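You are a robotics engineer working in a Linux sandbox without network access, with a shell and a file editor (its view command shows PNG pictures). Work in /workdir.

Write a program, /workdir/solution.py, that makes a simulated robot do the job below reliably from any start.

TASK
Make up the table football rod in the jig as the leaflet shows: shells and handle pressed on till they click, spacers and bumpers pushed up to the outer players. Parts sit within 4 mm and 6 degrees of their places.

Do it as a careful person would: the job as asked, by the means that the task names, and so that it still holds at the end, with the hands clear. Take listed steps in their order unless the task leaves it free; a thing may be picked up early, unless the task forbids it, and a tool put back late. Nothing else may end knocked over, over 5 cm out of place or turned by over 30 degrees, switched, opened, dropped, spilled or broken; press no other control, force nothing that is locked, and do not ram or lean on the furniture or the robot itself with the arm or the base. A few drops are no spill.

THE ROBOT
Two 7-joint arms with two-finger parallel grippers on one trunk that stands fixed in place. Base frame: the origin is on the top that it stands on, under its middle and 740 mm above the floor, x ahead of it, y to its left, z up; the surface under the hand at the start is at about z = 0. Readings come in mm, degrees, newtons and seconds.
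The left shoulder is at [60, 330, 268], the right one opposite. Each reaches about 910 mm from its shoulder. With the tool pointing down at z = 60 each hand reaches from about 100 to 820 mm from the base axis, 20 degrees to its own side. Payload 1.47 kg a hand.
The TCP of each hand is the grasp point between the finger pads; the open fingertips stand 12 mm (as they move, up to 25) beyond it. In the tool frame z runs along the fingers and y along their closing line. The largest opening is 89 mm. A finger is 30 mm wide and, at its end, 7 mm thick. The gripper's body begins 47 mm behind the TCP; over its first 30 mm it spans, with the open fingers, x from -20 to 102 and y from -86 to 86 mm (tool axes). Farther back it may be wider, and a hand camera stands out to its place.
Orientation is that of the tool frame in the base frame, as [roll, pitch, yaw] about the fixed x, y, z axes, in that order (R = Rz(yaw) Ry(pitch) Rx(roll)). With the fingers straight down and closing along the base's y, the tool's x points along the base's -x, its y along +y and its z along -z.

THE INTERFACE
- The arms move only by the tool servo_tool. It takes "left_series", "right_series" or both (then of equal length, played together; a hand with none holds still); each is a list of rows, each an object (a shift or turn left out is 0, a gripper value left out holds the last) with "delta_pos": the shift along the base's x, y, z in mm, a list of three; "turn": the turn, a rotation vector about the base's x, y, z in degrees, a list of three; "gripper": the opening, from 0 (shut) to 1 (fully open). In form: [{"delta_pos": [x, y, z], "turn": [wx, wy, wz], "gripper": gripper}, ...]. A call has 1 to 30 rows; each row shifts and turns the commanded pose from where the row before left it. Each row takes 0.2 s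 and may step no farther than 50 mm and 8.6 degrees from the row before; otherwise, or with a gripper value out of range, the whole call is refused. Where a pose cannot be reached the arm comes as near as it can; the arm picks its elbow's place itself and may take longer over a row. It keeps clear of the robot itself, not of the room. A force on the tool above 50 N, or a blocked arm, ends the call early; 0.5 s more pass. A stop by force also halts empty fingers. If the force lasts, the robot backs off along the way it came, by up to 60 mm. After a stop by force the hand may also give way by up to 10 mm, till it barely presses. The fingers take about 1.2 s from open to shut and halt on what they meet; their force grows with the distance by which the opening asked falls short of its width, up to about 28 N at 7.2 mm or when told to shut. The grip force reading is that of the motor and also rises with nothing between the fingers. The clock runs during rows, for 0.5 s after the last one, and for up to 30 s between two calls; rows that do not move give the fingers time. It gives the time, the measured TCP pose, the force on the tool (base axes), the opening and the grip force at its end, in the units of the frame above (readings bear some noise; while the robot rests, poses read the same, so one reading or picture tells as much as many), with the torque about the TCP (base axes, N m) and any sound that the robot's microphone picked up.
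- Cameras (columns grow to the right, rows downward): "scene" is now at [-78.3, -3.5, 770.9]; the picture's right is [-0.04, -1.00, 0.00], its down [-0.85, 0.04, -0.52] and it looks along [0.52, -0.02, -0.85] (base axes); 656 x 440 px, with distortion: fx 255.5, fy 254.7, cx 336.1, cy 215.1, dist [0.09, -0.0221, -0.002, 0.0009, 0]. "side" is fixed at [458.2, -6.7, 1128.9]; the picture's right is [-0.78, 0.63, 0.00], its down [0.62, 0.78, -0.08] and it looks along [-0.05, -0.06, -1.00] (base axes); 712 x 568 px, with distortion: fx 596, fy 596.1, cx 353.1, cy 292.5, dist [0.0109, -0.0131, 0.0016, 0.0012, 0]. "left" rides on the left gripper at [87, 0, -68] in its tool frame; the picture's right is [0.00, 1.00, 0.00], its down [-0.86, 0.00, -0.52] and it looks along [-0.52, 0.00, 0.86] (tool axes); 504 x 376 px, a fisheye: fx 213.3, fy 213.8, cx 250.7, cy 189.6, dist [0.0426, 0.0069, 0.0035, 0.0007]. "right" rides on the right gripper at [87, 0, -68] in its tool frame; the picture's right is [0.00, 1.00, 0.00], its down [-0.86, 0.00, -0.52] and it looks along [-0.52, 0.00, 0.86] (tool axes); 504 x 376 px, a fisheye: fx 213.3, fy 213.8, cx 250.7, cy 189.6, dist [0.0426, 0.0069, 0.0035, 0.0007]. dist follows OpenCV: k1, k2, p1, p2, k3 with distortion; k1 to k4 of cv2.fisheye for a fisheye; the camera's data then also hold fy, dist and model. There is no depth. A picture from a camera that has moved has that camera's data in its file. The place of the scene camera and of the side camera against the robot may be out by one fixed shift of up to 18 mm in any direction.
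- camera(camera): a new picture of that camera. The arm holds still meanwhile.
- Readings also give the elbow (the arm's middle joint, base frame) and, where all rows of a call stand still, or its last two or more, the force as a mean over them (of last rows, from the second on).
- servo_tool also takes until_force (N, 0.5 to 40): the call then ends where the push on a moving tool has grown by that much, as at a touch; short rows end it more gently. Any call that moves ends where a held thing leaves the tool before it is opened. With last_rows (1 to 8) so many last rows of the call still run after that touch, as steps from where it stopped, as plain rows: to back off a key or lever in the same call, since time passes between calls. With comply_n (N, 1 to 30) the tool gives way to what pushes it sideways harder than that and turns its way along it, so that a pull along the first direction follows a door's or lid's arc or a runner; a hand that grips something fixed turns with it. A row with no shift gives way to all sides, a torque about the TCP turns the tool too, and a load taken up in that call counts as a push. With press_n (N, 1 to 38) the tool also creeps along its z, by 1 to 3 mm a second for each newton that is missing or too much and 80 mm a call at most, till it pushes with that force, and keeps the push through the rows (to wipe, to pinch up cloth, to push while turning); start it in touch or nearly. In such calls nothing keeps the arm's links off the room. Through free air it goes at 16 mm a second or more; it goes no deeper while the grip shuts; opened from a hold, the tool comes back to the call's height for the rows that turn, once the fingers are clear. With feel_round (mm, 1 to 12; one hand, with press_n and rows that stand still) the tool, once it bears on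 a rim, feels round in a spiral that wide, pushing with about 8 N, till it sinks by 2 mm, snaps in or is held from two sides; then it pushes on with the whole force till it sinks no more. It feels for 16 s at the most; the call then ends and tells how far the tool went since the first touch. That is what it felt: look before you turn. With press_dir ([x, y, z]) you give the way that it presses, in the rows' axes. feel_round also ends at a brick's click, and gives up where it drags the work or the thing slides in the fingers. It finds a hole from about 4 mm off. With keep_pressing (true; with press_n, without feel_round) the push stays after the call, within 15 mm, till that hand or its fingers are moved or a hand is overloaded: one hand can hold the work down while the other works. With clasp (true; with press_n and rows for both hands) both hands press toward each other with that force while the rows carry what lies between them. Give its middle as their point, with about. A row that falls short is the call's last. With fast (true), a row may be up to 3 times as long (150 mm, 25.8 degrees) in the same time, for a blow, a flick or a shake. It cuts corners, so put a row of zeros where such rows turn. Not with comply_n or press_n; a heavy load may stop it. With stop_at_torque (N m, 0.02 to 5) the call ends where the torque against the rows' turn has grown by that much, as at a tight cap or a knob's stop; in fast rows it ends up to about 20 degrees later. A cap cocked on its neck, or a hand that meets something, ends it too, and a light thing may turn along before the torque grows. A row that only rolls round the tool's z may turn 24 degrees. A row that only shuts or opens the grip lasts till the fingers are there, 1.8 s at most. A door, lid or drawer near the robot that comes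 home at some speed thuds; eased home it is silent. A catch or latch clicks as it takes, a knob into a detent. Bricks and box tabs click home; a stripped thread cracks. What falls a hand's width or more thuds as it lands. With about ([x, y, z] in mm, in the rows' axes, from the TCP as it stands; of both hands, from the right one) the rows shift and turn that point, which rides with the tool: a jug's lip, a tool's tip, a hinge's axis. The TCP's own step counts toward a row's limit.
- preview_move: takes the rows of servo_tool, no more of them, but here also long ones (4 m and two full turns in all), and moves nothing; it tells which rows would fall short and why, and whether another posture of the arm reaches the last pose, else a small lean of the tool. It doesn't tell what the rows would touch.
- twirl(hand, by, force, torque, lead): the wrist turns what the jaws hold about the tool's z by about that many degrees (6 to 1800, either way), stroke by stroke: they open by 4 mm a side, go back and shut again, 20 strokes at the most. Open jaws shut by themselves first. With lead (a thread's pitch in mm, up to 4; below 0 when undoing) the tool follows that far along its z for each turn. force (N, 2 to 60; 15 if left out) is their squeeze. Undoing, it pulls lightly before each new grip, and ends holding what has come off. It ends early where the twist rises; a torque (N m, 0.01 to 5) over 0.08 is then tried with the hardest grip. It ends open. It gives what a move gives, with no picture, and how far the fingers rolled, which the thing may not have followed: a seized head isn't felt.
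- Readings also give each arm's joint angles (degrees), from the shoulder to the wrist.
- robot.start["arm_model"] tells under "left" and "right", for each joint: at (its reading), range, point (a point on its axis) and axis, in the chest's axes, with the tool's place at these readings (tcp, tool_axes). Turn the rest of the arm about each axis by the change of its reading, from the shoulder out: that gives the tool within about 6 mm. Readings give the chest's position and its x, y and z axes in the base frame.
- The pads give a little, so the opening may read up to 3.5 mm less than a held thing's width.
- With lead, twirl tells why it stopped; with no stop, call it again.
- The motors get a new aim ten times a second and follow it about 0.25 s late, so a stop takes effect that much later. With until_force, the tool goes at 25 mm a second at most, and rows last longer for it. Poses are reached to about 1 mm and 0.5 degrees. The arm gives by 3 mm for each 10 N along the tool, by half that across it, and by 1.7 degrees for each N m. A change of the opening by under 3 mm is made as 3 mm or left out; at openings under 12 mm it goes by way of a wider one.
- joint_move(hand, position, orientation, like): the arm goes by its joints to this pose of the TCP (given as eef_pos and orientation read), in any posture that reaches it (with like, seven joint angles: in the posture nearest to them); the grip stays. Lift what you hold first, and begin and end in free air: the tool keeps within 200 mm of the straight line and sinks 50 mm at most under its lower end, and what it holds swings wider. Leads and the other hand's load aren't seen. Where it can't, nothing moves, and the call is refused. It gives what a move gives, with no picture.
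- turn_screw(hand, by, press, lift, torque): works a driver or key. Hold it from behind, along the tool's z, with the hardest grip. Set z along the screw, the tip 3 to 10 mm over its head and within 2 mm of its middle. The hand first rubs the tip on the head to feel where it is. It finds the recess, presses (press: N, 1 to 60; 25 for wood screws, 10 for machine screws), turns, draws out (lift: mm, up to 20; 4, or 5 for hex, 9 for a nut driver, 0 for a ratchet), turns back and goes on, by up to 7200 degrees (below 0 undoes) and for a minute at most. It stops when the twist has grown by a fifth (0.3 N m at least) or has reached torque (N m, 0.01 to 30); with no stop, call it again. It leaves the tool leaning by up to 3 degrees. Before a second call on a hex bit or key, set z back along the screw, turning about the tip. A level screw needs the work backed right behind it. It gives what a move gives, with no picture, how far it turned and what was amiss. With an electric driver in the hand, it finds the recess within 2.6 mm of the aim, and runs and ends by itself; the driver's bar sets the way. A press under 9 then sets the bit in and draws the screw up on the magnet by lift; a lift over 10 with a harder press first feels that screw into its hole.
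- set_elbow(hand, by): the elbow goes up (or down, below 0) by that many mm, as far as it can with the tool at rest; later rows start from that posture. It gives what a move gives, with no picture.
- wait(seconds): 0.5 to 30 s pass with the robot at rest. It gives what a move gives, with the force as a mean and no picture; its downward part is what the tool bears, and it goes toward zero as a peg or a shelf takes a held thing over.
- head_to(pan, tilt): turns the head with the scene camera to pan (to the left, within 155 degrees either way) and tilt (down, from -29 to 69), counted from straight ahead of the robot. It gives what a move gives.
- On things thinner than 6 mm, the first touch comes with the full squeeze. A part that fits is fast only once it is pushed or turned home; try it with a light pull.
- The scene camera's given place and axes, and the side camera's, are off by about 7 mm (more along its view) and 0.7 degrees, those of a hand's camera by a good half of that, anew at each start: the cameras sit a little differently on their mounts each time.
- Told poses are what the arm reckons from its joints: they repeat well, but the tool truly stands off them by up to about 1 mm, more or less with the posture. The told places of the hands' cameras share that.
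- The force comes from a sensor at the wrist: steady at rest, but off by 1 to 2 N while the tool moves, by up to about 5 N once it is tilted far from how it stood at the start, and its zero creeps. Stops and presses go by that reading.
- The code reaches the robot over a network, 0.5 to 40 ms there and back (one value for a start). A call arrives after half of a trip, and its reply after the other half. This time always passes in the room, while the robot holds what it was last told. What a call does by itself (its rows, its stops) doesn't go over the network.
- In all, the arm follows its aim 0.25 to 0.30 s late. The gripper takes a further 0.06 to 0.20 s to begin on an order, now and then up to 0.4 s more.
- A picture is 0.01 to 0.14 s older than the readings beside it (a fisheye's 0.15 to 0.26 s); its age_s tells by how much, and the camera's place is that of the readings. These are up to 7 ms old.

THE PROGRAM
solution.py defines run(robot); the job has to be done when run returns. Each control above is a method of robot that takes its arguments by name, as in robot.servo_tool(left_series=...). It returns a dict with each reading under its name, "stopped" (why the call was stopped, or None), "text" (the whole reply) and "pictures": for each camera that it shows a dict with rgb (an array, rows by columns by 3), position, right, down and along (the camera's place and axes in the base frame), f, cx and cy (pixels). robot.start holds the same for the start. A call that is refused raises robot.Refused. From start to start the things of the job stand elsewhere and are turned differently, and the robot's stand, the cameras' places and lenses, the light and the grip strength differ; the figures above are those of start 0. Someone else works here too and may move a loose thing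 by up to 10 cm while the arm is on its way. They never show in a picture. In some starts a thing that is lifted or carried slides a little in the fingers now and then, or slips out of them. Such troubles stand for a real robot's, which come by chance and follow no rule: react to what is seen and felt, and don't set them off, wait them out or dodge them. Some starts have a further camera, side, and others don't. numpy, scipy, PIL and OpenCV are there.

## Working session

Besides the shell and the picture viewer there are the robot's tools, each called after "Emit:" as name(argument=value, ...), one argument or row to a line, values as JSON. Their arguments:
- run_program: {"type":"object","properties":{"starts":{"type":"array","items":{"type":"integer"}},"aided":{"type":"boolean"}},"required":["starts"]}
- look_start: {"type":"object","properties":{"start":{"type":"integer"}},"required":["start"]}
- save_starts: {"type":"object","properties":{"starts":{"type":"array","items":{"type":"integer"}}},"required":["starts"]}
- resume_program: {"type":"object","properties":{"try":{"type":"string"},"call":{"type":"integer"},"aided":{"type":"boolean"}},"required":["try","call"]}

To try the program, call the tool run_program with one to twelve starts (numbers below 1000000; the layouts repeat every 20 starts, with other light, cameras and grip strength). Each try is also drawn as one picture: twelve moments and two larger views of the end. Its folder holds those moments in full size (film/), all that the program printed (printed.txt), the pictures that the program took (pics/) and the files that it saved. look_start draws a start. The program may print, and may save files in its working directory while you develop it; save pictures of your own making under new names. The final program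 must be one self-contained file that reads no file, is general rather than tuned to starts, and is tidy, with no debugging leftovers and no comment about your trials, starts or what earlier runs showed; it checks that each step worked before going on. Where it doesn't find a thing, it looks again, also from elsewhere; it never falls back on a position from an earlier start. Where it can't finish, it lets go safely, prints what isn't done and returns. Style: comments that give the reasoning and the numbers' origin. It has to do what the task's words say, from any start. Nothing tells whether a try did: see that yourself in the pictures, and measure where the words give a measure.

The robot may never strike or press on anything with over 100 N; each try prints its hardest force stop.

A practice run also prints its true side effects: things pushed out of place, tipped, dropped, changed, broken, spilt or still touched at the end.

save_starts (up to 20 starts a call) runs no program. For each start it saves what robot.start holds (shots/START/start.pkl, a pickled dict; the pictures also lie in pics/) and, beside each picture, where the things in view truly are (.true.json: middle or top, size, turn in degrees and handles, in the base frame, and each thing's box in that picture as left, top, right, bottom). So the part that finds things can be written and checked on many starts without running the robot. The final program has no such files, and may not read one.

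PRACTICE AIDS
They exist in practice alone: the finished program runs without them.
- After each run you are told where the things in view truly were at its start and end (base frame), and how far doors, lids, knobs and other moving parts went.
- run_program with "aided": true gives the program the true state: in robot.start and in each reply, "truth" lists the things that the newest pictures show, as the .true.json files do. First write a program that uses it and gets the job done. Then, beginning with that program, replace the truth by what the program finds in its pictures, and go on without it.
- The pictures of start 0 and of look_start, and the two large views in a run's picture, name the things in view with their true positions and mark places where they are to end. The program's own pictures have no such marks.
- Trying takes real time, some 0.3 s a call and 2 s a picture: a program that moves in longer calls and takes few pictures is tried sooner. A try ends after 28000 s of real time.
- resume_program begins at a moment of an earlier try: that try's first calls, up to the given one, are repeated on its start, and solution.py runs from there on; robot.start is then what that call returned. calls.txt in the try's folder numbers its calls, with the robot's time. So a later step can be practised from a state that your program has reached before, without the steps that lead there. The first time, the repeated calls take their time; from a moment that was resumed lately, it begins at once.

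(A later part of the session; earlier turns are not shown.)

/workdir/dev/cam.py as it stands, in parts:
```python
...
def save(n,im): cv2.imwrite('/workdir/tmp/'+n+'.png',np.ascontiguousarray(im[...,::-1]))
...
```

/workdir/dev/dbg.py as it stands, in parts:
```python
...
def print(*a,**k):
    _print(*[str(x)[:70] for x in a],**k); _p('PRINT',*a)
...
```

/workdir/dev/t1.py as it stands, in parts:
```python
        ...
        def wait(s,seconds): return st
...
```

```bash
cd /workdir && cat src/f_job.py | sed -n 330,640p
```

```text
            if arm.load:
                held = arm.aim @ arm.load.pose
                self.lower(arm, shift(-held[2, 3] * Z) @ held)
        self.lose(self.bench.loose[-1])         # the setback may have come of mistaking it

    def move_aside(self, part, seat):
        """Put a part where it can be taken by the hold that its seat needs, if a hand can."""
        spots = (self.bench.spots(self.arms, part, seat) if part.model in SHELLS
                 else self.bench.berths(part, seat))
        for _ in range(8):
            plans = self.bench.plans(self.arms, part, list(islice(spots, 8)), -20 * Z, False)
            plan = self.feasible(plans, -20 * Z)
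            if plan:
                self.take(plan)
                self.set_down(plan.arm, plan.target)
                self.put_aside.append(self.bench.loose[-1])
                if part.model not in SHELLS:        # it may have rolled
                    self.lose(self.bench.loose[-1])
                    self.find_missing()
                return True
        return False

    def draw_out(self, part):
        """Slide a part that the jaws can't get round into the open, under a fingertip.

        This always ends as a setback, so that the work starts afresh from a look at the part.
        """
        self.lose(part)
        plan = self.feasible(self.bench.drags(self.arms, part))
        if plan:
            arm, way = plan.arm, place(plan.target) - place(plan.source)
            self.hover(arm, shift(20 * Z) @ plan.source @ plan.hold.tool, 0)
            if arm.feel(-26 * Z, 4):
                arm.wipe(way)
                self.hints[-1] = Thing(part.model, shift(way) @ part.pose)
            arm.move(shift(35 * Z) @ arm.aim, step=12)
        raise Trouble(f"a {part.model.name} lay where no hand could grip it")

    def worth_regripping(self, part, plans):
        return (part.model in SHELLS and all(plan.cost > DETOUR for plan in plans)
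                and not any(part is other for other in self.put_aside))

    def turn_over(self, part, seat):
        """Pass an overturned shell from hand to hand, and put it down the right way up."""
        plans = cheapest_first(self.bench.pickups(self.arms, part, OVERTURNED))
        plan = self.feasible(p for p in plans if self.bench.meeting(p, self.other(p.arm)))
        if not plan:
            self.draw_out(part)
        giver, taker = plan.arm, self.other(plan.arm)
        meeting, hold = self.bench.meeting(plan, taker)
        spot = next((spot for spot in self.bench.spots(self.arms, part, seat)
                     if stance_cost(taker, spot, hold, self.bench.things(but=part)) < 20), None)
        if spot is None:
            raise Trouble("there is no free place to put a shell down")
        self.take(plan)
        self.travel(giver, meeting @ plan.hold.tool)
        self.see_load(giver)
        part = Thing(part.model, giver.pose @ giver.load.pose)
        tool = part.pose @ hold.tool
        taker.grip(hold.width + JAW_ROOM)
        try:
            self.travel(taker, tool @ shift(-140 * Z))
            taker.move(tool @ shift(-25 * Z))
            taker.feel(25 * tool[:3, 2], 5, 3)
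            self.seize(taker, part, hold)
            taker.source, giver.load = spot, None
        finally:
            for arm in self.arms:
                if not arm.load:
                    arm.grip(arm.opening + JAW_ROOM)
                    arm.move(arm.aim @ shift(-140 * Z))
                    self.park(arm)
        self.set_down(taker, spot)

    def let_go(self):
        """After a setback: put back what a hand still holds, and park the hands."""
        for arm in self.lower_first():
            arm.play([{}] * 4)
            if arm.load and not arm.grips_something():
                fallen = arm.pose @ arm.load.pose
                fallen[2, 3] = min(fallen[2, 3], ROD_SEAT[2, 3])
                self.hints.append(Thing(arm.load.model, fallen))
                arm.load = None
            elif arm.stance is not None:
                arm.shunned.append(arm.stance)
            arm.stance = None
            if arm.load:
                self.put_back(arm)
            elif arm.pose[2, 3] < TRAVEL_HEIGHT - 10:
                with suppress(FellShort):
                    self.withdraw(arm)
            if self.bench.jig is not None:
                self.park(arm)

    # Fitting the parts

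    def lay(self, arm, step, target, run_in):
        """Lower a shell or the rod till it touches; on a wall or a pin it lands 5 mm too high."""
        for dx, dy in SEARCH[:13]:
            goal = target @ shift([dx, dy, 0]) @ inv(arm.load.pose)
            above = shift(-run_in) @ goal
            arm.move(shift((above[2, 3] - arm.aim[2, 3]) * Z) @ arm.aim, above)
            arm.feel(run_in - 4 * Z, 6 if step.model is ROD else 3.5, 1.2)
            if arm.pose[2, 3] < goal[2, 3] + 3.3:
                return
        raise Trouble(f"{step.name} does not drop into its seat")

    def thread(self, arm, step, target, run_in):
        """Get a sleeve 12 mm over the rod's end, by taps too light to turn it in the jaws.

        A bumper resists briefly as the rod enters it, so only a second touch means a miss.
        """
        start = shift(-run_in) @ target
        self.descend(arm, start @ inv(arm.load.pose))
        for dz, dy in SEARCH:
            before = start @ shift([0, dy, -dz]) @ inv(arm.load.pose)
            goal = place(before) + 22 * unit(run_in)
            arm.move(before)
            try:
                if not all(arm.feel(goal - place(arm.aim), 5, 1.5) for _ in range(2)):
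                    return
            except Trouble:
                arm.move(before)
                raise
        arm.move(before)
        raise Trouble(f"{step.name} does not go over the rod's end")

    def unplaced(self, model):
        return [step for step in STEPS if step.model is model and step not in self.bench.placed]

    def tidy(self):
        """Lay parts out properly again that have fallen onto the jig or turned over."""
        for part in list(self.bench.loose):
            seat = self.bench.jig @ self.unplaced(part.model)[0].seat
            if overturned(part):
                self.turn_over(part, seat)
            elif self.bench.on_jig(part):
                if not self.move_aside(part, seat) and part.model in SHELLS:
                    self.draw_out(part)

    def make_way_for_rod(self):
        """Move a front shell that the seated rod would put out of reach; returns whether it did."""
        ahead = copy(self.bench)
        ahead.loose = [part for part in ahead.loose if part.model is not ROD]
        ahead.loose.append(Thing(ROD, ahead.jig @ ROD_SEAT))
        return any(
            self.worth_regripping(part, plans) and self.move_aside(part, ahead.jig @ later.seat)
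            for later, part, plans in ahead.allot(self.arms, self.unplaced(FRONT)))

    def bring(self, step):
        """Fetch a part and lay it on its seat or slide it onto the rod, or prepare for that."""
        model, jig = step.model, self.bench.jig
        run_in = jig[:3, :3] @ step.run_in
        if model is ROD and self.make_way_for_rod():
            return
        _, part, plans = self.bench.allot(self.arms, self.unplaced(model))[0]
        plan = self.feasible(plans, run_in)
        if not plan or self.worth_regripping(part, [plan]):
            if self.move_aside(part, jig @ step.seat):
                return
            plan = self.feasible(plans, run_in)
        if not plan:
            self.draw_out(part)

        arm, target = plan.arm, plan.arm.jig @ inv(jig) @ plan.target
        self.take(plan)
        start = shift(-run_in) @ target @ inv(arm.load.pose)
        self.hover(arm, start, 28 if model in SLEEVES else 18)
        self.see_load(arm)
        self.latest = step
        (self.thread if model in SLEEVES else self.lay)(arm, step, target, run_in)
        self.bench.placed[step] = Thing(model, jig @ step.seat)
        home, arm.load = target @ inv(arm.load.pose), None
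        try:
            ahead = (place(home) - place(arm.aim)) @ unit(run_in) - plan.hold.short
            if model in SLEEVES and ahead > 2:
                arm.feel(ahead * unit(run_in), 8, 3)
        finally:
            self.short[step] = (place(home) - place(arm.pose)) @ unit(run_in)
        self.withdraw(arm)

    def unplace(self, step, why):
        """A part that is not in its place after all counts as missing again, unless it is fast."""
        if not (step in self.snapped or (step.model is ROD and self.snapped)):
            self.hints.append(self.bench.placed.pop(step))
        raise Trouble(f"{step.name} {why}")

    def stand_by(self, step, way):
        """Bring a hand to a placed part, less a way; returns the arm and its pose at the part."""
        plan = self.feasible(self.bench.pushes(self.arms, self.bench.placed[step], way), way)
        if not plan:
            raise Trouble(f"no hand can get at {step.name}")
        tool = plan.arm.jig @ inv(self.bench.jig) @ plan.target @ plan.hold.tool
        self.hover(plan.arm, shift(-way) @ tool)
        self.descend(plan.arm, shift(-way) @ tool)
        return plan.arm, tool

    def push(self, step):
        """Push a placed part lightly, and hard only if it then stands just before its snap.

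        A ring is home, and a front shell is over its pins, if it is felt within 2.5 mm of its seat:
        the 4 mm that are allowed, less the error of the touch.
        """
        along = self.bench.jig[:3, :3] @ unit(step.run_in)
        back = max(0, self.short[step]) + 6
        arm, tool = self.stand_by(step, back * along)
        try:
            touched = arm.feel((back + 6) * along, 4 if step.model is FRONT else 6, 1.2)
            self.short[step] = short = (place(tool) - place(arm.pose)) @ along
            in_place = touched and short < (2.5 if step.model is FRONT else np.inf)
            if in_place and step.model not in RINGS and step not in self.snapped:
                arm.press(along, lambda: step in self.snapped)
        finally:
            arm.move(shift(-4 * along) @ arm.aim)
        self.withdraw(arm)
        if not in_place:
            self.unplace(step, "is not felt where it belongs")
        if short > 2.5 if step.model in RINGS else step not in self.snapped:
            arm.shunned.append(tool)
            raise Trouble(f"{step.name} has not gone home")

    def centre_rod(self, step):
        """Its collars leave it 2.5 mm of play each way, which pushing sleeves on uses up."""
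        for _ in range(4):
            offset = self.inspect(step)
            if offset is None:
                self.unplace(step, "does not lie in the grooves")
            if abs(offset[0, 3]) < 1.3:     # poses are only reached to about 1 mm
                return
            way = -offset[0, 3] * self.bench.placed[step].pose[:3, 0]
            arm, _ = self.stand_by(step, way)
            arm.grip(0)
            arm.feel(way, 10, 1)
            self.withdraw(arm)
        raise Trouble("the rod does not stay centred")

    def finish(self, step):
        """Get a placed part home, or make sure that it still is, unless another now covers it."""
        if any(later.model is COVERED_BY.get(step.model) and later.side in (0, step.side)
               for later in self.bench.placed):
            return
        if step.model is ROD:
            self.centre_rod(step)
        elif step.model in SHELLS:
            seated = self.inspect(step) is not None
            if not seated and step not in self.snapped:
                self.unplace(step, "does not lie in its seat")
            if step.model is FRONT and not (seated and step in self.snapped):
                self.push(step)
        elif step not in self.snapped:
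            self.push(step)

    def assemble(self):
        """Go through the leaflet's steps, then once more to see that all has stayed in place."""
        self.tidy()
        for step in STEPS:
            for _ in range(8):              # shells may first have to be put aside
                if step not in self.bench.placed:
                    self.done.discard(step)
                    self.bring(step)
            if step not in self.bench.placed:
                raise Trouble(f"{step.name} can't be got into a hold that fits its seat")
            # Till a player is closed round the rod, a setback may have shifted anything in the jig.
            if step not in self.done or not self.snapped:
                self.finish(step)
            self.done.add(step)
        for step in STEPS:
            self.done.discard(step)
            self.finish(step)
            self.done.add(step)

    def work(self):
        """Assemble; after a setback let go, look again (for the jig, from elsewhere) and go on."""
        ready = False
        for setback in range(SETBACKS):
            try:
                self.let_go()
                if not ready:
                    self.set_up(400 + 25 * (setback % 3))
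                    ready = True
                self.find_missing()
                self.assemble()
                return
            except (Trouble, LookupError, ValueError, cv2.error) as trouble:    # or an odd picture
                print(f"Setback: {trouble}.")

    def leave(self):
        """End with empty hands, parked well clear of the work."""
        for _ in range(3):
            try:
                return self.let_go()
            except Trouble as trouble:
                print(f"Setback: {trouble}.")


def run(robot):
    job = Job(robot)
    job.work()
    job.leave()
    left = [step.name for step in STEPS if step not in job.done]
    print(f"Not done, or not made sure of: {', '.join(left)}." if left else "The rod is made up.")
```

```bash
cd /workdir && python3 - <<'E'
from PIL import Image, ImageDraw
d='runs/051_start367/pics/'
names=['313_right','321_right','375_right','377_right','380_right','394_right','448_right','450_right','460_right','468_right','495_right','498_right']
W,H=504,376
im=Image.new('RGB',(W*4,H*3))
for i,n in enumerate(names):
    p=Image.open(d+n+'.png').convert('RGB'); ImageDraw.Draw(p).text((5,5),n,fill='yellow')
    im.paste(p,((i%4)*W,(i//4)*H))
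im.save('tmp/m367.png')
E
ls runs/051_start367/pics | grep -v png | head -3; ls runs/051_start367/film
```

```text
000_left.json
000_right.json
000_scene.json
00_0s.png
01_38s.png
02_94s.png
03_141s.png
04_199s.png
05_279s.png
06_426s.png
07_592s.png
08_732s.png
09_870s.png
10_1080s.png
11_1243s.png
```

```bash
cd /workdir && awk '$1>=449{printf "%s:%.1f%s ", $1,$2-p,($4=="servo_tool"?"":substr($4,1,3))} {p=$2}' runs/051_start367/calls.txt | fold -w 200; echo; sed -n 1,329p src/f_job.py
```

```text
449:0.0cam 450:3.4 451:0.0pre 452:3.4 453:1.9 454:2.0 455:2.6 456:2.5 457:2.6 458:1.7 459:1.0 460:1.4 461:16.2 462:1.9 463:0.1pre 464:0.0pre 465:3.8 466:1.1 467:0.0cam 468:1.1 469:1.9 470:1.8 471:1.5 
472:2.6 473:1.0 474:0.0cam 475:2.0 476:1.0 477:3.5 478:3.2 479:1.5 480:1.4 481:3.4 482:0.0pre 483:1.3 484:1.0 485:1.9 486:5.6 487:0.9 488:1.4 489:5.7 490:1.7 491:0.0pre 492:0.1pre 493:3.3 494:1.2 495:
0.0cam 496:1.1 497:1.9 498:1.8 499:1.5 500:2.4 501:1.0set 502:1.0 503:0.0cam 504:2.0 505:1.0 506:3.5 507:6.4 508:1.5 509:1.4 510:2.8 511:0.0pre 512:1.3 513:1.0 514:1.9 515:5.1 516:0.9 517:1.4 518:19.5
 519:1.7 520:0.1pre 521:0.0pre 522:4.1 523:1.2 524:0.0cam 525:1.2 526:1.9 527:1.8 528:1.5 529:2.8 530:1.2 531:0.0cam 532:2.1 533:0.9 534:3.6 535:2.7 536:1.6 537:1.3 538:3.3 539:0.0pre 540:1.3 541:1.0 
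542:1.9 543:4.0 544:0.9 545:1.4 546:6.0 547:1.6 548:0.0pre 549:0.0pre 550:3.4 551:1.2 552:0.0cam 553:1.1 554:2.0 555:1.7 556:1.6 557:2.4 558:1.1 559:0.0cam 560:2.1 561:1.0 562:3.0 563:1.8 564:6.3 565:
1.6 566:1.3 567:2.4 568:0.0pre 569:1.4 570:1.0 571:1.9 572:4.0 573:1.0 574:1.3 575:5.0 576:0.0pre 577:0.0pre 578:2.4 579:1.2 580:0.0cam 581:1.2 582:2.0 583:1.7 584:1.6 585:3.2 586:1.1 587:0.0cam 588:2
.2 589:0.9 590:3.6 591:2.3 592:1.6 593:1.3 594:2.3 595:0.0pre 596:5.6 597:1.2 598:1.9 599:3.5 600:2.6 601:2.5 602:2.6 603:2.5 604:1.8 605:0.9 606:1.4 607:3.3 608:1.4set 609:2.3 610:0.1cam 611:6.7 612:
0.7 613:0.0cam 614:5.7 615:0.0pre 616:2.4 617:1.1 618:2.0 619:1.5 620:1.0 621:1.5 622:1.4 623:1.5 624:2.3 625:0.1cam 626:4.4 627:0.0cam 628:1.4 629:0.0cam 630:4.5 631:0.0cam 632:4.7 633:0.0cam 634:4.5
 635:0.0cam 636:3.1 637:1.0set 638:0.0cam 639:4.6 640:1.0set 641:0.0cam 642:5.4 643:0.0pre 644:3.7 645:1.0 646:2.0 647:2.0 648:1.0 649:1.3 650:1.4 651:3.7 652:1.4 653:1.5pre 654:3.7 655:1.0set 656:0.9
 657:2.0 658:2.3 659:1.0 660:1.3 661:2.5 662:2.2 663:0.0cam 664:6.7 665:0.8 666:1.1set 667:0.1cam 668:7.7 669:2.2 670:0.0pre 671:4.4 672:1.2 673:1.9 674:1.8 675:1.2 676:1.5 677:1.4 678:1.5 679:1.9 680
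:0.0cam 681:4.5 682:0.9set 683:0.0cam 684:1.3 685:0.0cam 686:4.5 687:0.0cam 688:4.7 689:0.0cam 690:4.5 691:0.0cam 692:3.1 693:1.0set 694:0.0cam 695:4.5 696:0.9set 697:0.0cam 698:5.8 699:2.4 700:0.0pre
 701:3.7 702:1.5set 703:0.9 704:2.0 705:2.4 706:0.9 707:1.4 708:4.1 709:2.2 710:0.0pre 711:3.6 712:1.0set 713:1.0 714:1.9 715:2.3 716:0.9 717:1.4 718:1.3 719:1.4 720:3.4 721:1.3 


# -------------------------------------------------------------------------------------- job

class Step:
    """A part and its seat in the jig's frame; run_in is its straight way there."""

    def __init__(self, model, side, seat, run_in=-12 * Z):
        where = {1: "left ", 0: "middle ", -1: "right "}[side] if COUNT[model] > 1 else ""
        self.name = f"the {where}{model.name}"
        self.model, self.side, self.seat, self.run_in = model, side, seat, run_in


def threaded(model, side, y):
    """A sleeve's step: from 10 mm before one end of the rod till its leading face is at y."""
    run = (ROD_SHORT if side > 0 else ROD_LONG) + 10 - y
    seat = ROD_SEAT @ flat(side * (y + LENGTH[model] / 2), 0, 0, 90 + 90 * side)
    return Step(model, side, seat, -side * run * Y)


HANDLE_BORE = 45        # its depth
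# The middle player is closed first, as it then holds the rod by its collars.
STEPS = (
    [Step(BACK, side, shift([0, 150 * side, NEST_FLOOR])) for side in (-1, 0, 1)]
    + [Step(ROD, 0, ROD_SEAT, -20 * Z)]
    + [Step(FRONT, side, shift([0, 150 * side, NEST_FLOOR + SHELL_THICK])) for side in (0, 1, -1)]
    + [threaded(SPACER, side, PLAYER_SIDE) for side in (1, -1)]
    + [threaded(BUMPER, side, PLAYER_SIDE + LENGTH[SPACER]) for side in (1, -1)]
    + [threaded(HANDLE, -1, ROD_LONG - HANDLE_BORE)])
COVERED_BY = {BACK: ROD, SPACER: BUMPER}

# Where a part does not go in at once it is tried this far aside; the fits have about 1 mm play.
# The jaws centre a part, so it is tried farther in the first direction, which is along the pads.
SEARCH = sorted((p for p in product(range(-5, 6), range(-2, 3)) if sum(p) % 2 == 0),
                key=lambda p: np.hypot(p[0], 1.4 * p[1]))[:21]

# How far a part's pose may be off (see fit): in the jaws, where it can only slide toward the
# fingertips and tip, and in its seat.
HELD = {BACK: [2, 0.3, 3, 0.3, 4, 0.5], FRONT: [2, 0.3, 3, 0.3, 4, 0.5],
        SPACER: [0.15, 0.3, 3, 0, 0.5, 0.5], BUMPER: [0.15, 0.3, 3, 0, 0.5, 0.5],
        HANDLE: [0.15, 0.3, 3, 0, 4, 0.5]}
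SEATED = np.array([3, 3, 3, 0.2, 2, 2])
SETBACKS = 20           # the robot gives up after so many


class Job:
    def __init__(self, robot):
        self.bench = Bench()
        self.hints = []         # parts that are unaccounted for, where they were last known to be
        self.put_aside = []     # parts that have been laid where they are easier to take
        self.short = {}         # by step: how far a sleeve on the rod may still be from its seat
        self.latest = STEPS[0]  # the step whose part was brought last
        self.snapped = set()    # the steps whose click has been heard
        self.done = set()       # the steps that have passed their check
        self.arms = [Arm(robot, name, self.hear_snap) for name in ("left", "right")]

    def hear_snap(self):
        if self.latest.model in (FRONT, HANDLE):
            self.snapped.add(self.latest)

    # Getting about

    def travel(self, arm, goal):
        """Take a hand to a pose. Beside a wall it goes in stages, to keep the elbow in check."""
        if not near(arm.pose, goal, 20, 10):
            poses, step = self.bench.route(arm, goal)[:-1], 35 if arm.load else 45
            passed, room = 0, self.bench.elbow_room
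            while passed < len(poses) and room(arm.shoulder) < 250:
                stage = max(1, int(room(arm.elbow) / 30))       # it goes up to 30 mm for each pose
                with suppress(FellShort):
                    arm.move(*poses[passed:passed + stage], step=step)
                passed += stage
                if room(arm.elbow) < 45:
                    arm.raise_elbow(room, 20)
            arm.move(*poses[passed:] or poses[-1:], step=step)
            arm.raise_elbow(room)
        if not near(arm.pose, goal, 1.5, 1):
            arm.move(goal)

    def rise(self, arm, height):
        """Lift a hand. One that is cornered by the robot itself first edges aside into the open."""
        enough = min(5, *self.bench.rooms(arm, arm.aim))
        for length, heading in [(0, 0), *product((15, 40), range(0, 360, 45))]:
            aside = shift(carry(turn(heading * Z), length * X)) @ arm.aim
            high = shift(max(0, height - aside[2, 3]) * Z) @ aside
            if min(self.bench.rooms(arm, aside)) >= enough and arm.reaches([aside, high]):
                return arm.move(aside, high)
        raise FellShort(f"the {arm.name} hand is cornered")

    def other(self, arm):
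        return self.arms[arm.side > 0]

    def lower_first(self):
        return sorted(self.arms, key=lambda arm: arm.pose[2, 3])

    def park(self, arm):
        """High up and off to the arm's own side, as far as the top reaches."""
        x, y = 400, arm.shoulder[1]
        if self.bench.jig is not None:
            x, y, _ = carry(self.bench.jig, [250, 510 * arm.side, 0])
        goal = tool_pose([x, arm.side * np.clip(arm.side * y, 330, 620), 330], 0)
        try:
            self.travel(arm, goal)
        except FellShort:       # the joints may find a way where the tool's straight one is barred
            self.rise(arm, SWING_HEIGHT)
            arm.play(arm.rows_through([shift((330 - arm.aim[2, 3]) * Z) @ arm.aim], 30))
            arm.swing(goal)

    def use(self, arm):
        """Give an arm the bench to itself."""
        self.park(self.other(arm))
        return arm

    def hover(self, arm, tool, height=28):
        arm.stance = tool
        self.travel(arm, shift(height * upward(tool)) @ tool)

    def descend(self, arm, tool):
        """From hovering, come down by feel."""
        up = upward(tool)
        if not near(arm.aim, shift(28 * up) @ tool, 0.3, 0.3):
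            arm.move(shift(28 * up) @ tool)
        if arm.feel(place(tool) - place(arm.aim), 8, 4) and not near(arm.pose, tool, 2.5, 2):
            raise Trouble(f"the {arm.name} hand met something on its way down")

    def withdraw(self, arm):
        arm.load = None
        if arm.grips_something():
            arm.grip(arm.opening + JAW_ROOM)
        arm.move(shift(35 * upward(arm.aim)) @ arm.aim, step=12)
        arm.stance = None

    def feasible(self, plans, run_in=0 * X):
        """The first of the plans whose poses the robot itself says it can reach, or None.

        How near it lets a hand come to a column depends on how wide the jaws then stand. The poses
        are asked for 1.5 mm nearer to the columns, to leave room for corrections.
        """
        verdicts = {}

        def reachable(arm, hold, pose, way):
            key, tool = (arm, id(hold), id(pose)), pose @ hold.tool
            if key not in verdicts:
                self.use(arm).grip(hold.width + hold.room)
                tool = shift(-1.5 * unit(off_column(place(tool)))) @ tool
                poses = arm.route(shift(35 * upward(tool) - way) @ tool, TRAVEL_HEIGHT, 0)
                verdicts[key] = arm.reaches(poses[-2::-3][::-1] + poses[-1:] + [
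                    shift(-share * way) @ tool for share in (1, 0.75, 0.5, 0.25)] + [
                    shift(-hold.short * unit(way)) @ tool])
            return verdicts[key]

        for plan in plans:
            stages = [(plan.source, 0 * X), (plan.target, run_in)]
            if len(verdicts) < 60 and all(reachable(plan.arm, plan.hold, pose, way)
                                          for pose, way in stages if pose is not None):
                self.use(plan.arm).grip(plan.hold.width + plan.hold.room)
                return plan
        return None

    # Looking

    def look_from(self, arm, poses):
        self.use(arm)
        views = []
        for pose in poses:
            with suppress(FellShort):       # a picture from where the hand got to will do
                self.hover(arm, pose, 0)
            arm.grip(FULLY_OPEN)
            views.append(arm.look())
        arm.stance = None
        return views

    def sweep(self, x, asides):
        """For each arm, views from above the leaflet's height, at distances aside of the middle."""
        middle = 0 if self.bench.jig is None else carry(self.bench.jig, TOP[0].middle)[1]
        return {arm: self.look_from(arm, [
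            tool_pose([x, middle + arm.side * y, 280], -90 * arm.side, 15 if y < 400 else 5)
            for y in asides]) for arm in self.lower_first()}

    def close_views(self, pose, count):
        return self.look_from(*self.bench.viewpoints(self.lower_first(), place(pose), count))

    def find_jig(self, x):
        """Draw the hands in and find the jig from above.

        Nearer to the robot than x = 380, an elbow would swing out sideways.
        """
        self.bench.jig = None
        for arm in sorted(self.arms, key=lambda arm: -arm.side * arm.pose[1, 3]):
            arm.move(shift([400, 280 * arm.side, 300] - place(arm.aim)) @ arm.aim)
            arm.raise_elbow(self.bench.elbow_room)
        first = self.sweep(x, (250, 30))
        found = Survey(sum(first.values(), [])).find(JIG, 0, range(-24, 25, 3), 1)
        if not found or found[0][1] < LIKE_ENOUGH:
            raise Trouble("the jig is not to be seen")
        self.bench.jig = found[0][0]
        return first

    def set_up(self, x):
        """Find the jig, calibrate each camera on its screws, and find what is laid out."""
        first = self.find_jig(x)
        wide = self.sweep(x, (0, 250, 500))
        self.bench.find_fixtures(sum(wide.values(), []))
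        for arm in self.lower_first():
            middle = bearing(place(self.bench.jig) - arm.shoulder) / 2
            # Twists tell the camera's offset from the jig's, heights tell its tilt from both.
            close = self.look_from(arm, [
                tool_pose(carry(self.bench.jig, [x - 380, y, z]), middle + twist, pitch)
                for twist, y, z, pitch in ((-75, 0, 150, 0), (-75, -40, 80, 0), (0, 0, 190, -15),
                                           (0, 0, 100, 0), (75, 40, 80, 0), (75, 0, 150, 0))])
            arm.mount, arm.jig = calibrate(first[arm] + wide[arm] + close, self.bench.jig)
            self.bench.jig = arm.jig
        for part, score in self.bench.sightings(sum(wide.values(), [])):
            # From afar it can't be told which way round the handle lies.
            if score > LIKE_ENOUGH and self.bench.missing(part.model):
                (self.hints if part.model is HANDLE else self.bench.loose).append(part)

    def study(self, hint):
        """Look closely at where a missing part may be."""
        model = next(filter(self.bench.missing, (hint.model, *akin(hint.model))), None)
        spot = shift(MARKS[HANDLE].spot[0] if model is HANDLE else 0 * X)
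        views = self.close_views(hint.pose @ spot, 3) if model else []
        # The stand's model takes in free room; nothing on the stand looks like a shell.
        known = [t for t in self.bench.things() if not (t.model is STAND and model in SHELLS)]
        if model in SHELLS and not self.bench.on_jig(hint):     # it may lie under the rod
            for view, rod in product(views, [t for t in known if t.model is ROD]):
                view.mask(ROD.solids, rod.pose)
        part = make_out(model, hint.pose, views, known) if len(views) > 1 else None
        if part and self.bench.missing(part.model):
            self.bench.loose.append(self.bench.settled(part))

    def find_missing(self):
        """Look where missing parts last were, then all over, then all over from elsewhere."""
        while self.hints:
            self.study(self.hints.pop())
        for x, asides in ((400, (0, 250, 500)), (330, (0, 130)), (520, (120, 380))):
            if any(map(self.bench.missing, COUNT)):
                for hint, score in self.bench.sightings(sum(self.sweep(x, asides).values(), [])):
                    if score > 0.52:        # a fallen part shows only half of its patches
                        self.study(hint)
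        for model in filter(self.bench.missing, COUNT):
            raise Trouble(f"a {model.name} is not to be found")

    def lose(self, part):
        self.bench.forget(part)
        self.hints.append(part)

    def see_load(self, arm):
        """Allow for a slide in the jaws, where it is more than the camera's own error."""
        model, held = arm.load
        if model in HELD:
            pose, share = fit(model, arm.pose @ held, [arm.look()], HELD[model], (12, 8, 5, 3, 3))
            seen = inv(arm.pose) @ pose
            if share > 0.55 and not near(seen, held, 1.2 if model in SHELLS else 2.5, 2):
                arm.load = Thing(model, seen)
            if model in SHELLS and (share < 0.4 or not near(seen, held, 12, 15)):
                raise Trouble(f"the {model.name} has slid too far in the jaws")

    def inspect(self, step):
        """A placed shell's or the rod's pose in the frame of its seat; None if it is not seated.

        Two views may show that it is, but it takes a second look from four sides to say no.
        """
        doubt, play, enough = SEATED, 2.5, 0.4
        if step.model is ROD:           # only its collars show, and they are half hidden
            doubt, play, enough = SEATED * [1, 1, 1, 0, 0.1, 0.1], 4.5, 0.25
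        for count in (2, 4):
            views = self.close_views(self.bench.placed[step].pose, count)
            if len(views) < 2:
                raise Trouble(f"no camera can get near {step.name}")
            seat = self.lower_first()[0].jig @ step.seat        # as the arm that looked has it
            pose, share = fit(step.model, seat, views, doubt, (10, 6, 3, 3))
            if share > enough and near(pose, seat, play, 3.5):
                return inv(seat) @ pose
        return None

    # Taking and putting down

    def seize(self, arm, part, hold):
        """Shut the jaws, and make sure by their opening that they have the part."""
        try:
            arm.grip(0)
            if not hold.width - 5.5 < arm.opening < hold.width + 4.5:   # the pads give by 3.5 mm
                raise Trouble(f"the jaws shut to {arm.opening} mm, not on the {part.model.name}")
        except Trouble:
            arm.grip(max(arm.opening, hold.width) + hold.room)
            raise
        # The jaws centre it.
        off = carry(inv(arm.pose), place(part.pose @ hold.tool))[1]
        arm.load = Thing(part.model, shift(-off * Y) @ inv(arm.pose) @ part.pose)

    def take(self, plan):
        """Look once more from just above a part, grip it and lift it."""
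        arm, hold = plan.arm, plan.hold
        self.hover(arm, plan.source @ hold.tool, 40)
        seen = locate(plan.part, arm.look())
        self.lose(plan.part)            # until it is safe in the jaws
        if seen is None:
            raise Trouble(f"a {plan.part.model.name} does not lie where it did")
        pose = seen @ inv(plan.part.pose) @ plan.source
        part = Thing(plan.part.model, pose)
        self.descend(arm, pose @ hold.tool)
        self.seize(arm, part, hold)
        self.hints.pop()
        arm.source = pose
        way = way_out(arm, part, hold, self.bench.things())
        if way is not None and way.any():
            arm.move(shift(1.5 * Z) @ arm.aim)
            if arm.feel(way, 6, 4):
                raise Trouble(f"the {part.model.name} is caught under the rod")
        arm.move(shift(35 * Z) @ arm.aim, step=9)

    def set_down(self, arm, spot):
        self.hover(arm, shift(25 * Z) @ spot @ inv(arm.load.pose), 0)
        self.lower(arm, spot)

    def lower(self, arm, spot):
        """Lower a load till it touches a spot that is right under it, and leave it there."""
        drop = (arm.aim @ arm.load.pose - spot)[2, 3] + 5
        arm.feel(-drop * Z, 6 if arm.load.model is ROD else 4)
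        self.bench.loose.append(self.bench.settled(Thing(arm.load.model, spot)))
        self.withdraw(arm)

    def put_back(self, arm):
        """Return a load to where it came from or, if the way is barred, put it down where it is."""
        try:
            self.rise(arm, TRAVEL_HEIGHT)
            self.set_down(arm, arm.source)
        except FellShort:
```

```bash
cd /workdir && cat > solution.py <<'E'
def run(robot):
    print(robot.start["text"])
    for cam in ("scene", "left", "right"):
        robot.camera(camera=cam)
    print(robot.wait(seconds=1)["text"])
E
sed -n '/def feel/,/def grip/p' src/d_arm.py | head -90
```

```text
    def feel(self, way, force, step=2):
        """Go along a vector till the push has grown by that force; returns whether it did.

        The reading is off by up to 2 N on the way, so no touch under 3.5 N is asked for. It has to
        be a single call, as each call counts the growth anew. The jerk of setting off may still
        pass for a light touch, so one that comes at once is felt for again, more firmly.
        """
        start, goal = self.aim, shift(way) @ self.aim
        rows = self.rows_through([goal], max(step, norm(way) / (MOST_ROWS - 1)))
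        touched = self.play(rows, until_force=force)
        if not touched:
            self.arrive(goal)
        elif force < 5 and near(self.pose, start, 2.5, 2):
            return self.feel(place(goal) - place(self.aim), 5, step)
        return touched

    def press(self, direction, snapped):
        """From a touch, press harder step by step till it has snapped. Fits take up to 35 N."""
        for force in (12, 18, 24, 31, 38, 38):
            if not snapped():
                self.play([{}] * 10, press_n=force, press_dir=direction.tolist(),
                          keep_pressing=True)
        self.play([{"delta_pos": (-5 * direction).tolist()}] * 4 + [{}] * 2)
        self.aim = self.pose

    def wipe(self, way):
        """From a touch, go along a level vector; the 5 N on what is touched take it along."""
        rows = self.rows_through([shift(way) @ self.aim], 6)
        self.play([{}] * 3 + rows, press_n=5, press_dir=(-Z).tolist())
        self.aim = self.pose

    def route(self, goal, height, bow):
        """Poses to a goal: up to that TCP height, across with a bow to one side, and down.

        The tool twists the way round that keeps the last joint within its range.
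        """
        def coordinates(pose, roll):
            out = place(pose) - self.shoulder
            lean, twist = lean_and_twist(pose)
            twist = bearing(out) + roll + wrap(twist - bearing(out) - roll)
            return np.r_[place(pose)[:2], max(pose[2, 3], height), twist, lean]

        start = coordinates(self.aim, self.side * self.joints[6])
        end = coordinates(goal, self.posture(goal).roll)
        change = end - start
        n = int(max(1, norm(change[:3]) / 35, norm(change[3:]) / 8)) + 1
        poses = []
        for share in np.linspace(0, 1, n + 1):
            c = start + share * change
            pose = (shift(c[:3] + np.sin(np.pi * share) * bow) @ turn(c[4:])
                    @ tool_pose([0, 0, 0], c[3]))
            # Nearer than this to a shoulder, the elbow folds up or the other arm is in the way.
            # The ways up and down slant away from it, by 1 in 3.
            out = off_column(place(pose) - WRIST_BACK * pose[:3, 2])
            most = min(30 * n * share + (start[2] - self.aim[2, 3]) / 3,
                       30 * n * (1 - share) + (end[2] - goal[2, 3]) / 3)
            poses.append(shift(np.clip(225 - norm(out), 0, most) * unit(out)) @ pose)
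        return poses + [goal]

    def reaches(self, poses):
        """Whether the robot says that it can follow these poses from where the tool is."""
        rows = self.rows_through(poses, np.inf, np.inf)
        return "short" not in self.call("preview_move", **{self.name + "_series": rows})["text"]

    def swing(self, goal):
        """Go to a pose by the joints, into the elbow-up posture."""
        p, like = self.posture(goal), np.array(self.joints)
        lean = 90 - angle(p.elbow - self.shoulder, carry(turn(p.heading * Z), X)) - UPPER_CRANK
        like[[0, 1, 2, 4, 5]] = -self.side * p.heading, lean, 0, -self.side * p.swivel, p.bend
        like[6] += wrap(self.side * p.roll - like[6])
        angles = Rotation.from_matrix(goal[:3, :3]).as_euler("xyz", degrees=True)
        self.note(self.call("joint_move", hand=self.name, position=place(goal).tolist(),
                            orientation=angles.tolist(), like=like.tolist()))
        self.aim = self.pose

    def raise_elbow(self, room, leeway=80):
        """Return to the elbow-up posture that the planning assumes; the elbow drifts on the way.

        It is left alone where that posture would have less room to a wall, and under 15 mm.
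        """
        def worth_it(by, at):
            p = self.posture(self.pose)
            return (norm(self.elbow - p.elbow) > by and p.stretch > 135
                    and room(self.posture(at).elbow) > min(15, room(self.elbow)))

        if worth_it(min(50, leeway), self.pose):
            self.note(self.call("set_elbow", hand=self.name, by=200))
            self.aim = here = self.pose
            high = shift(max(0, SWING_HEIGHT - here[2, 3]) * Z) @ here
            if worth_it(leeway, high):      # set_elbow takes 70 mm aside for near enough to the top
```

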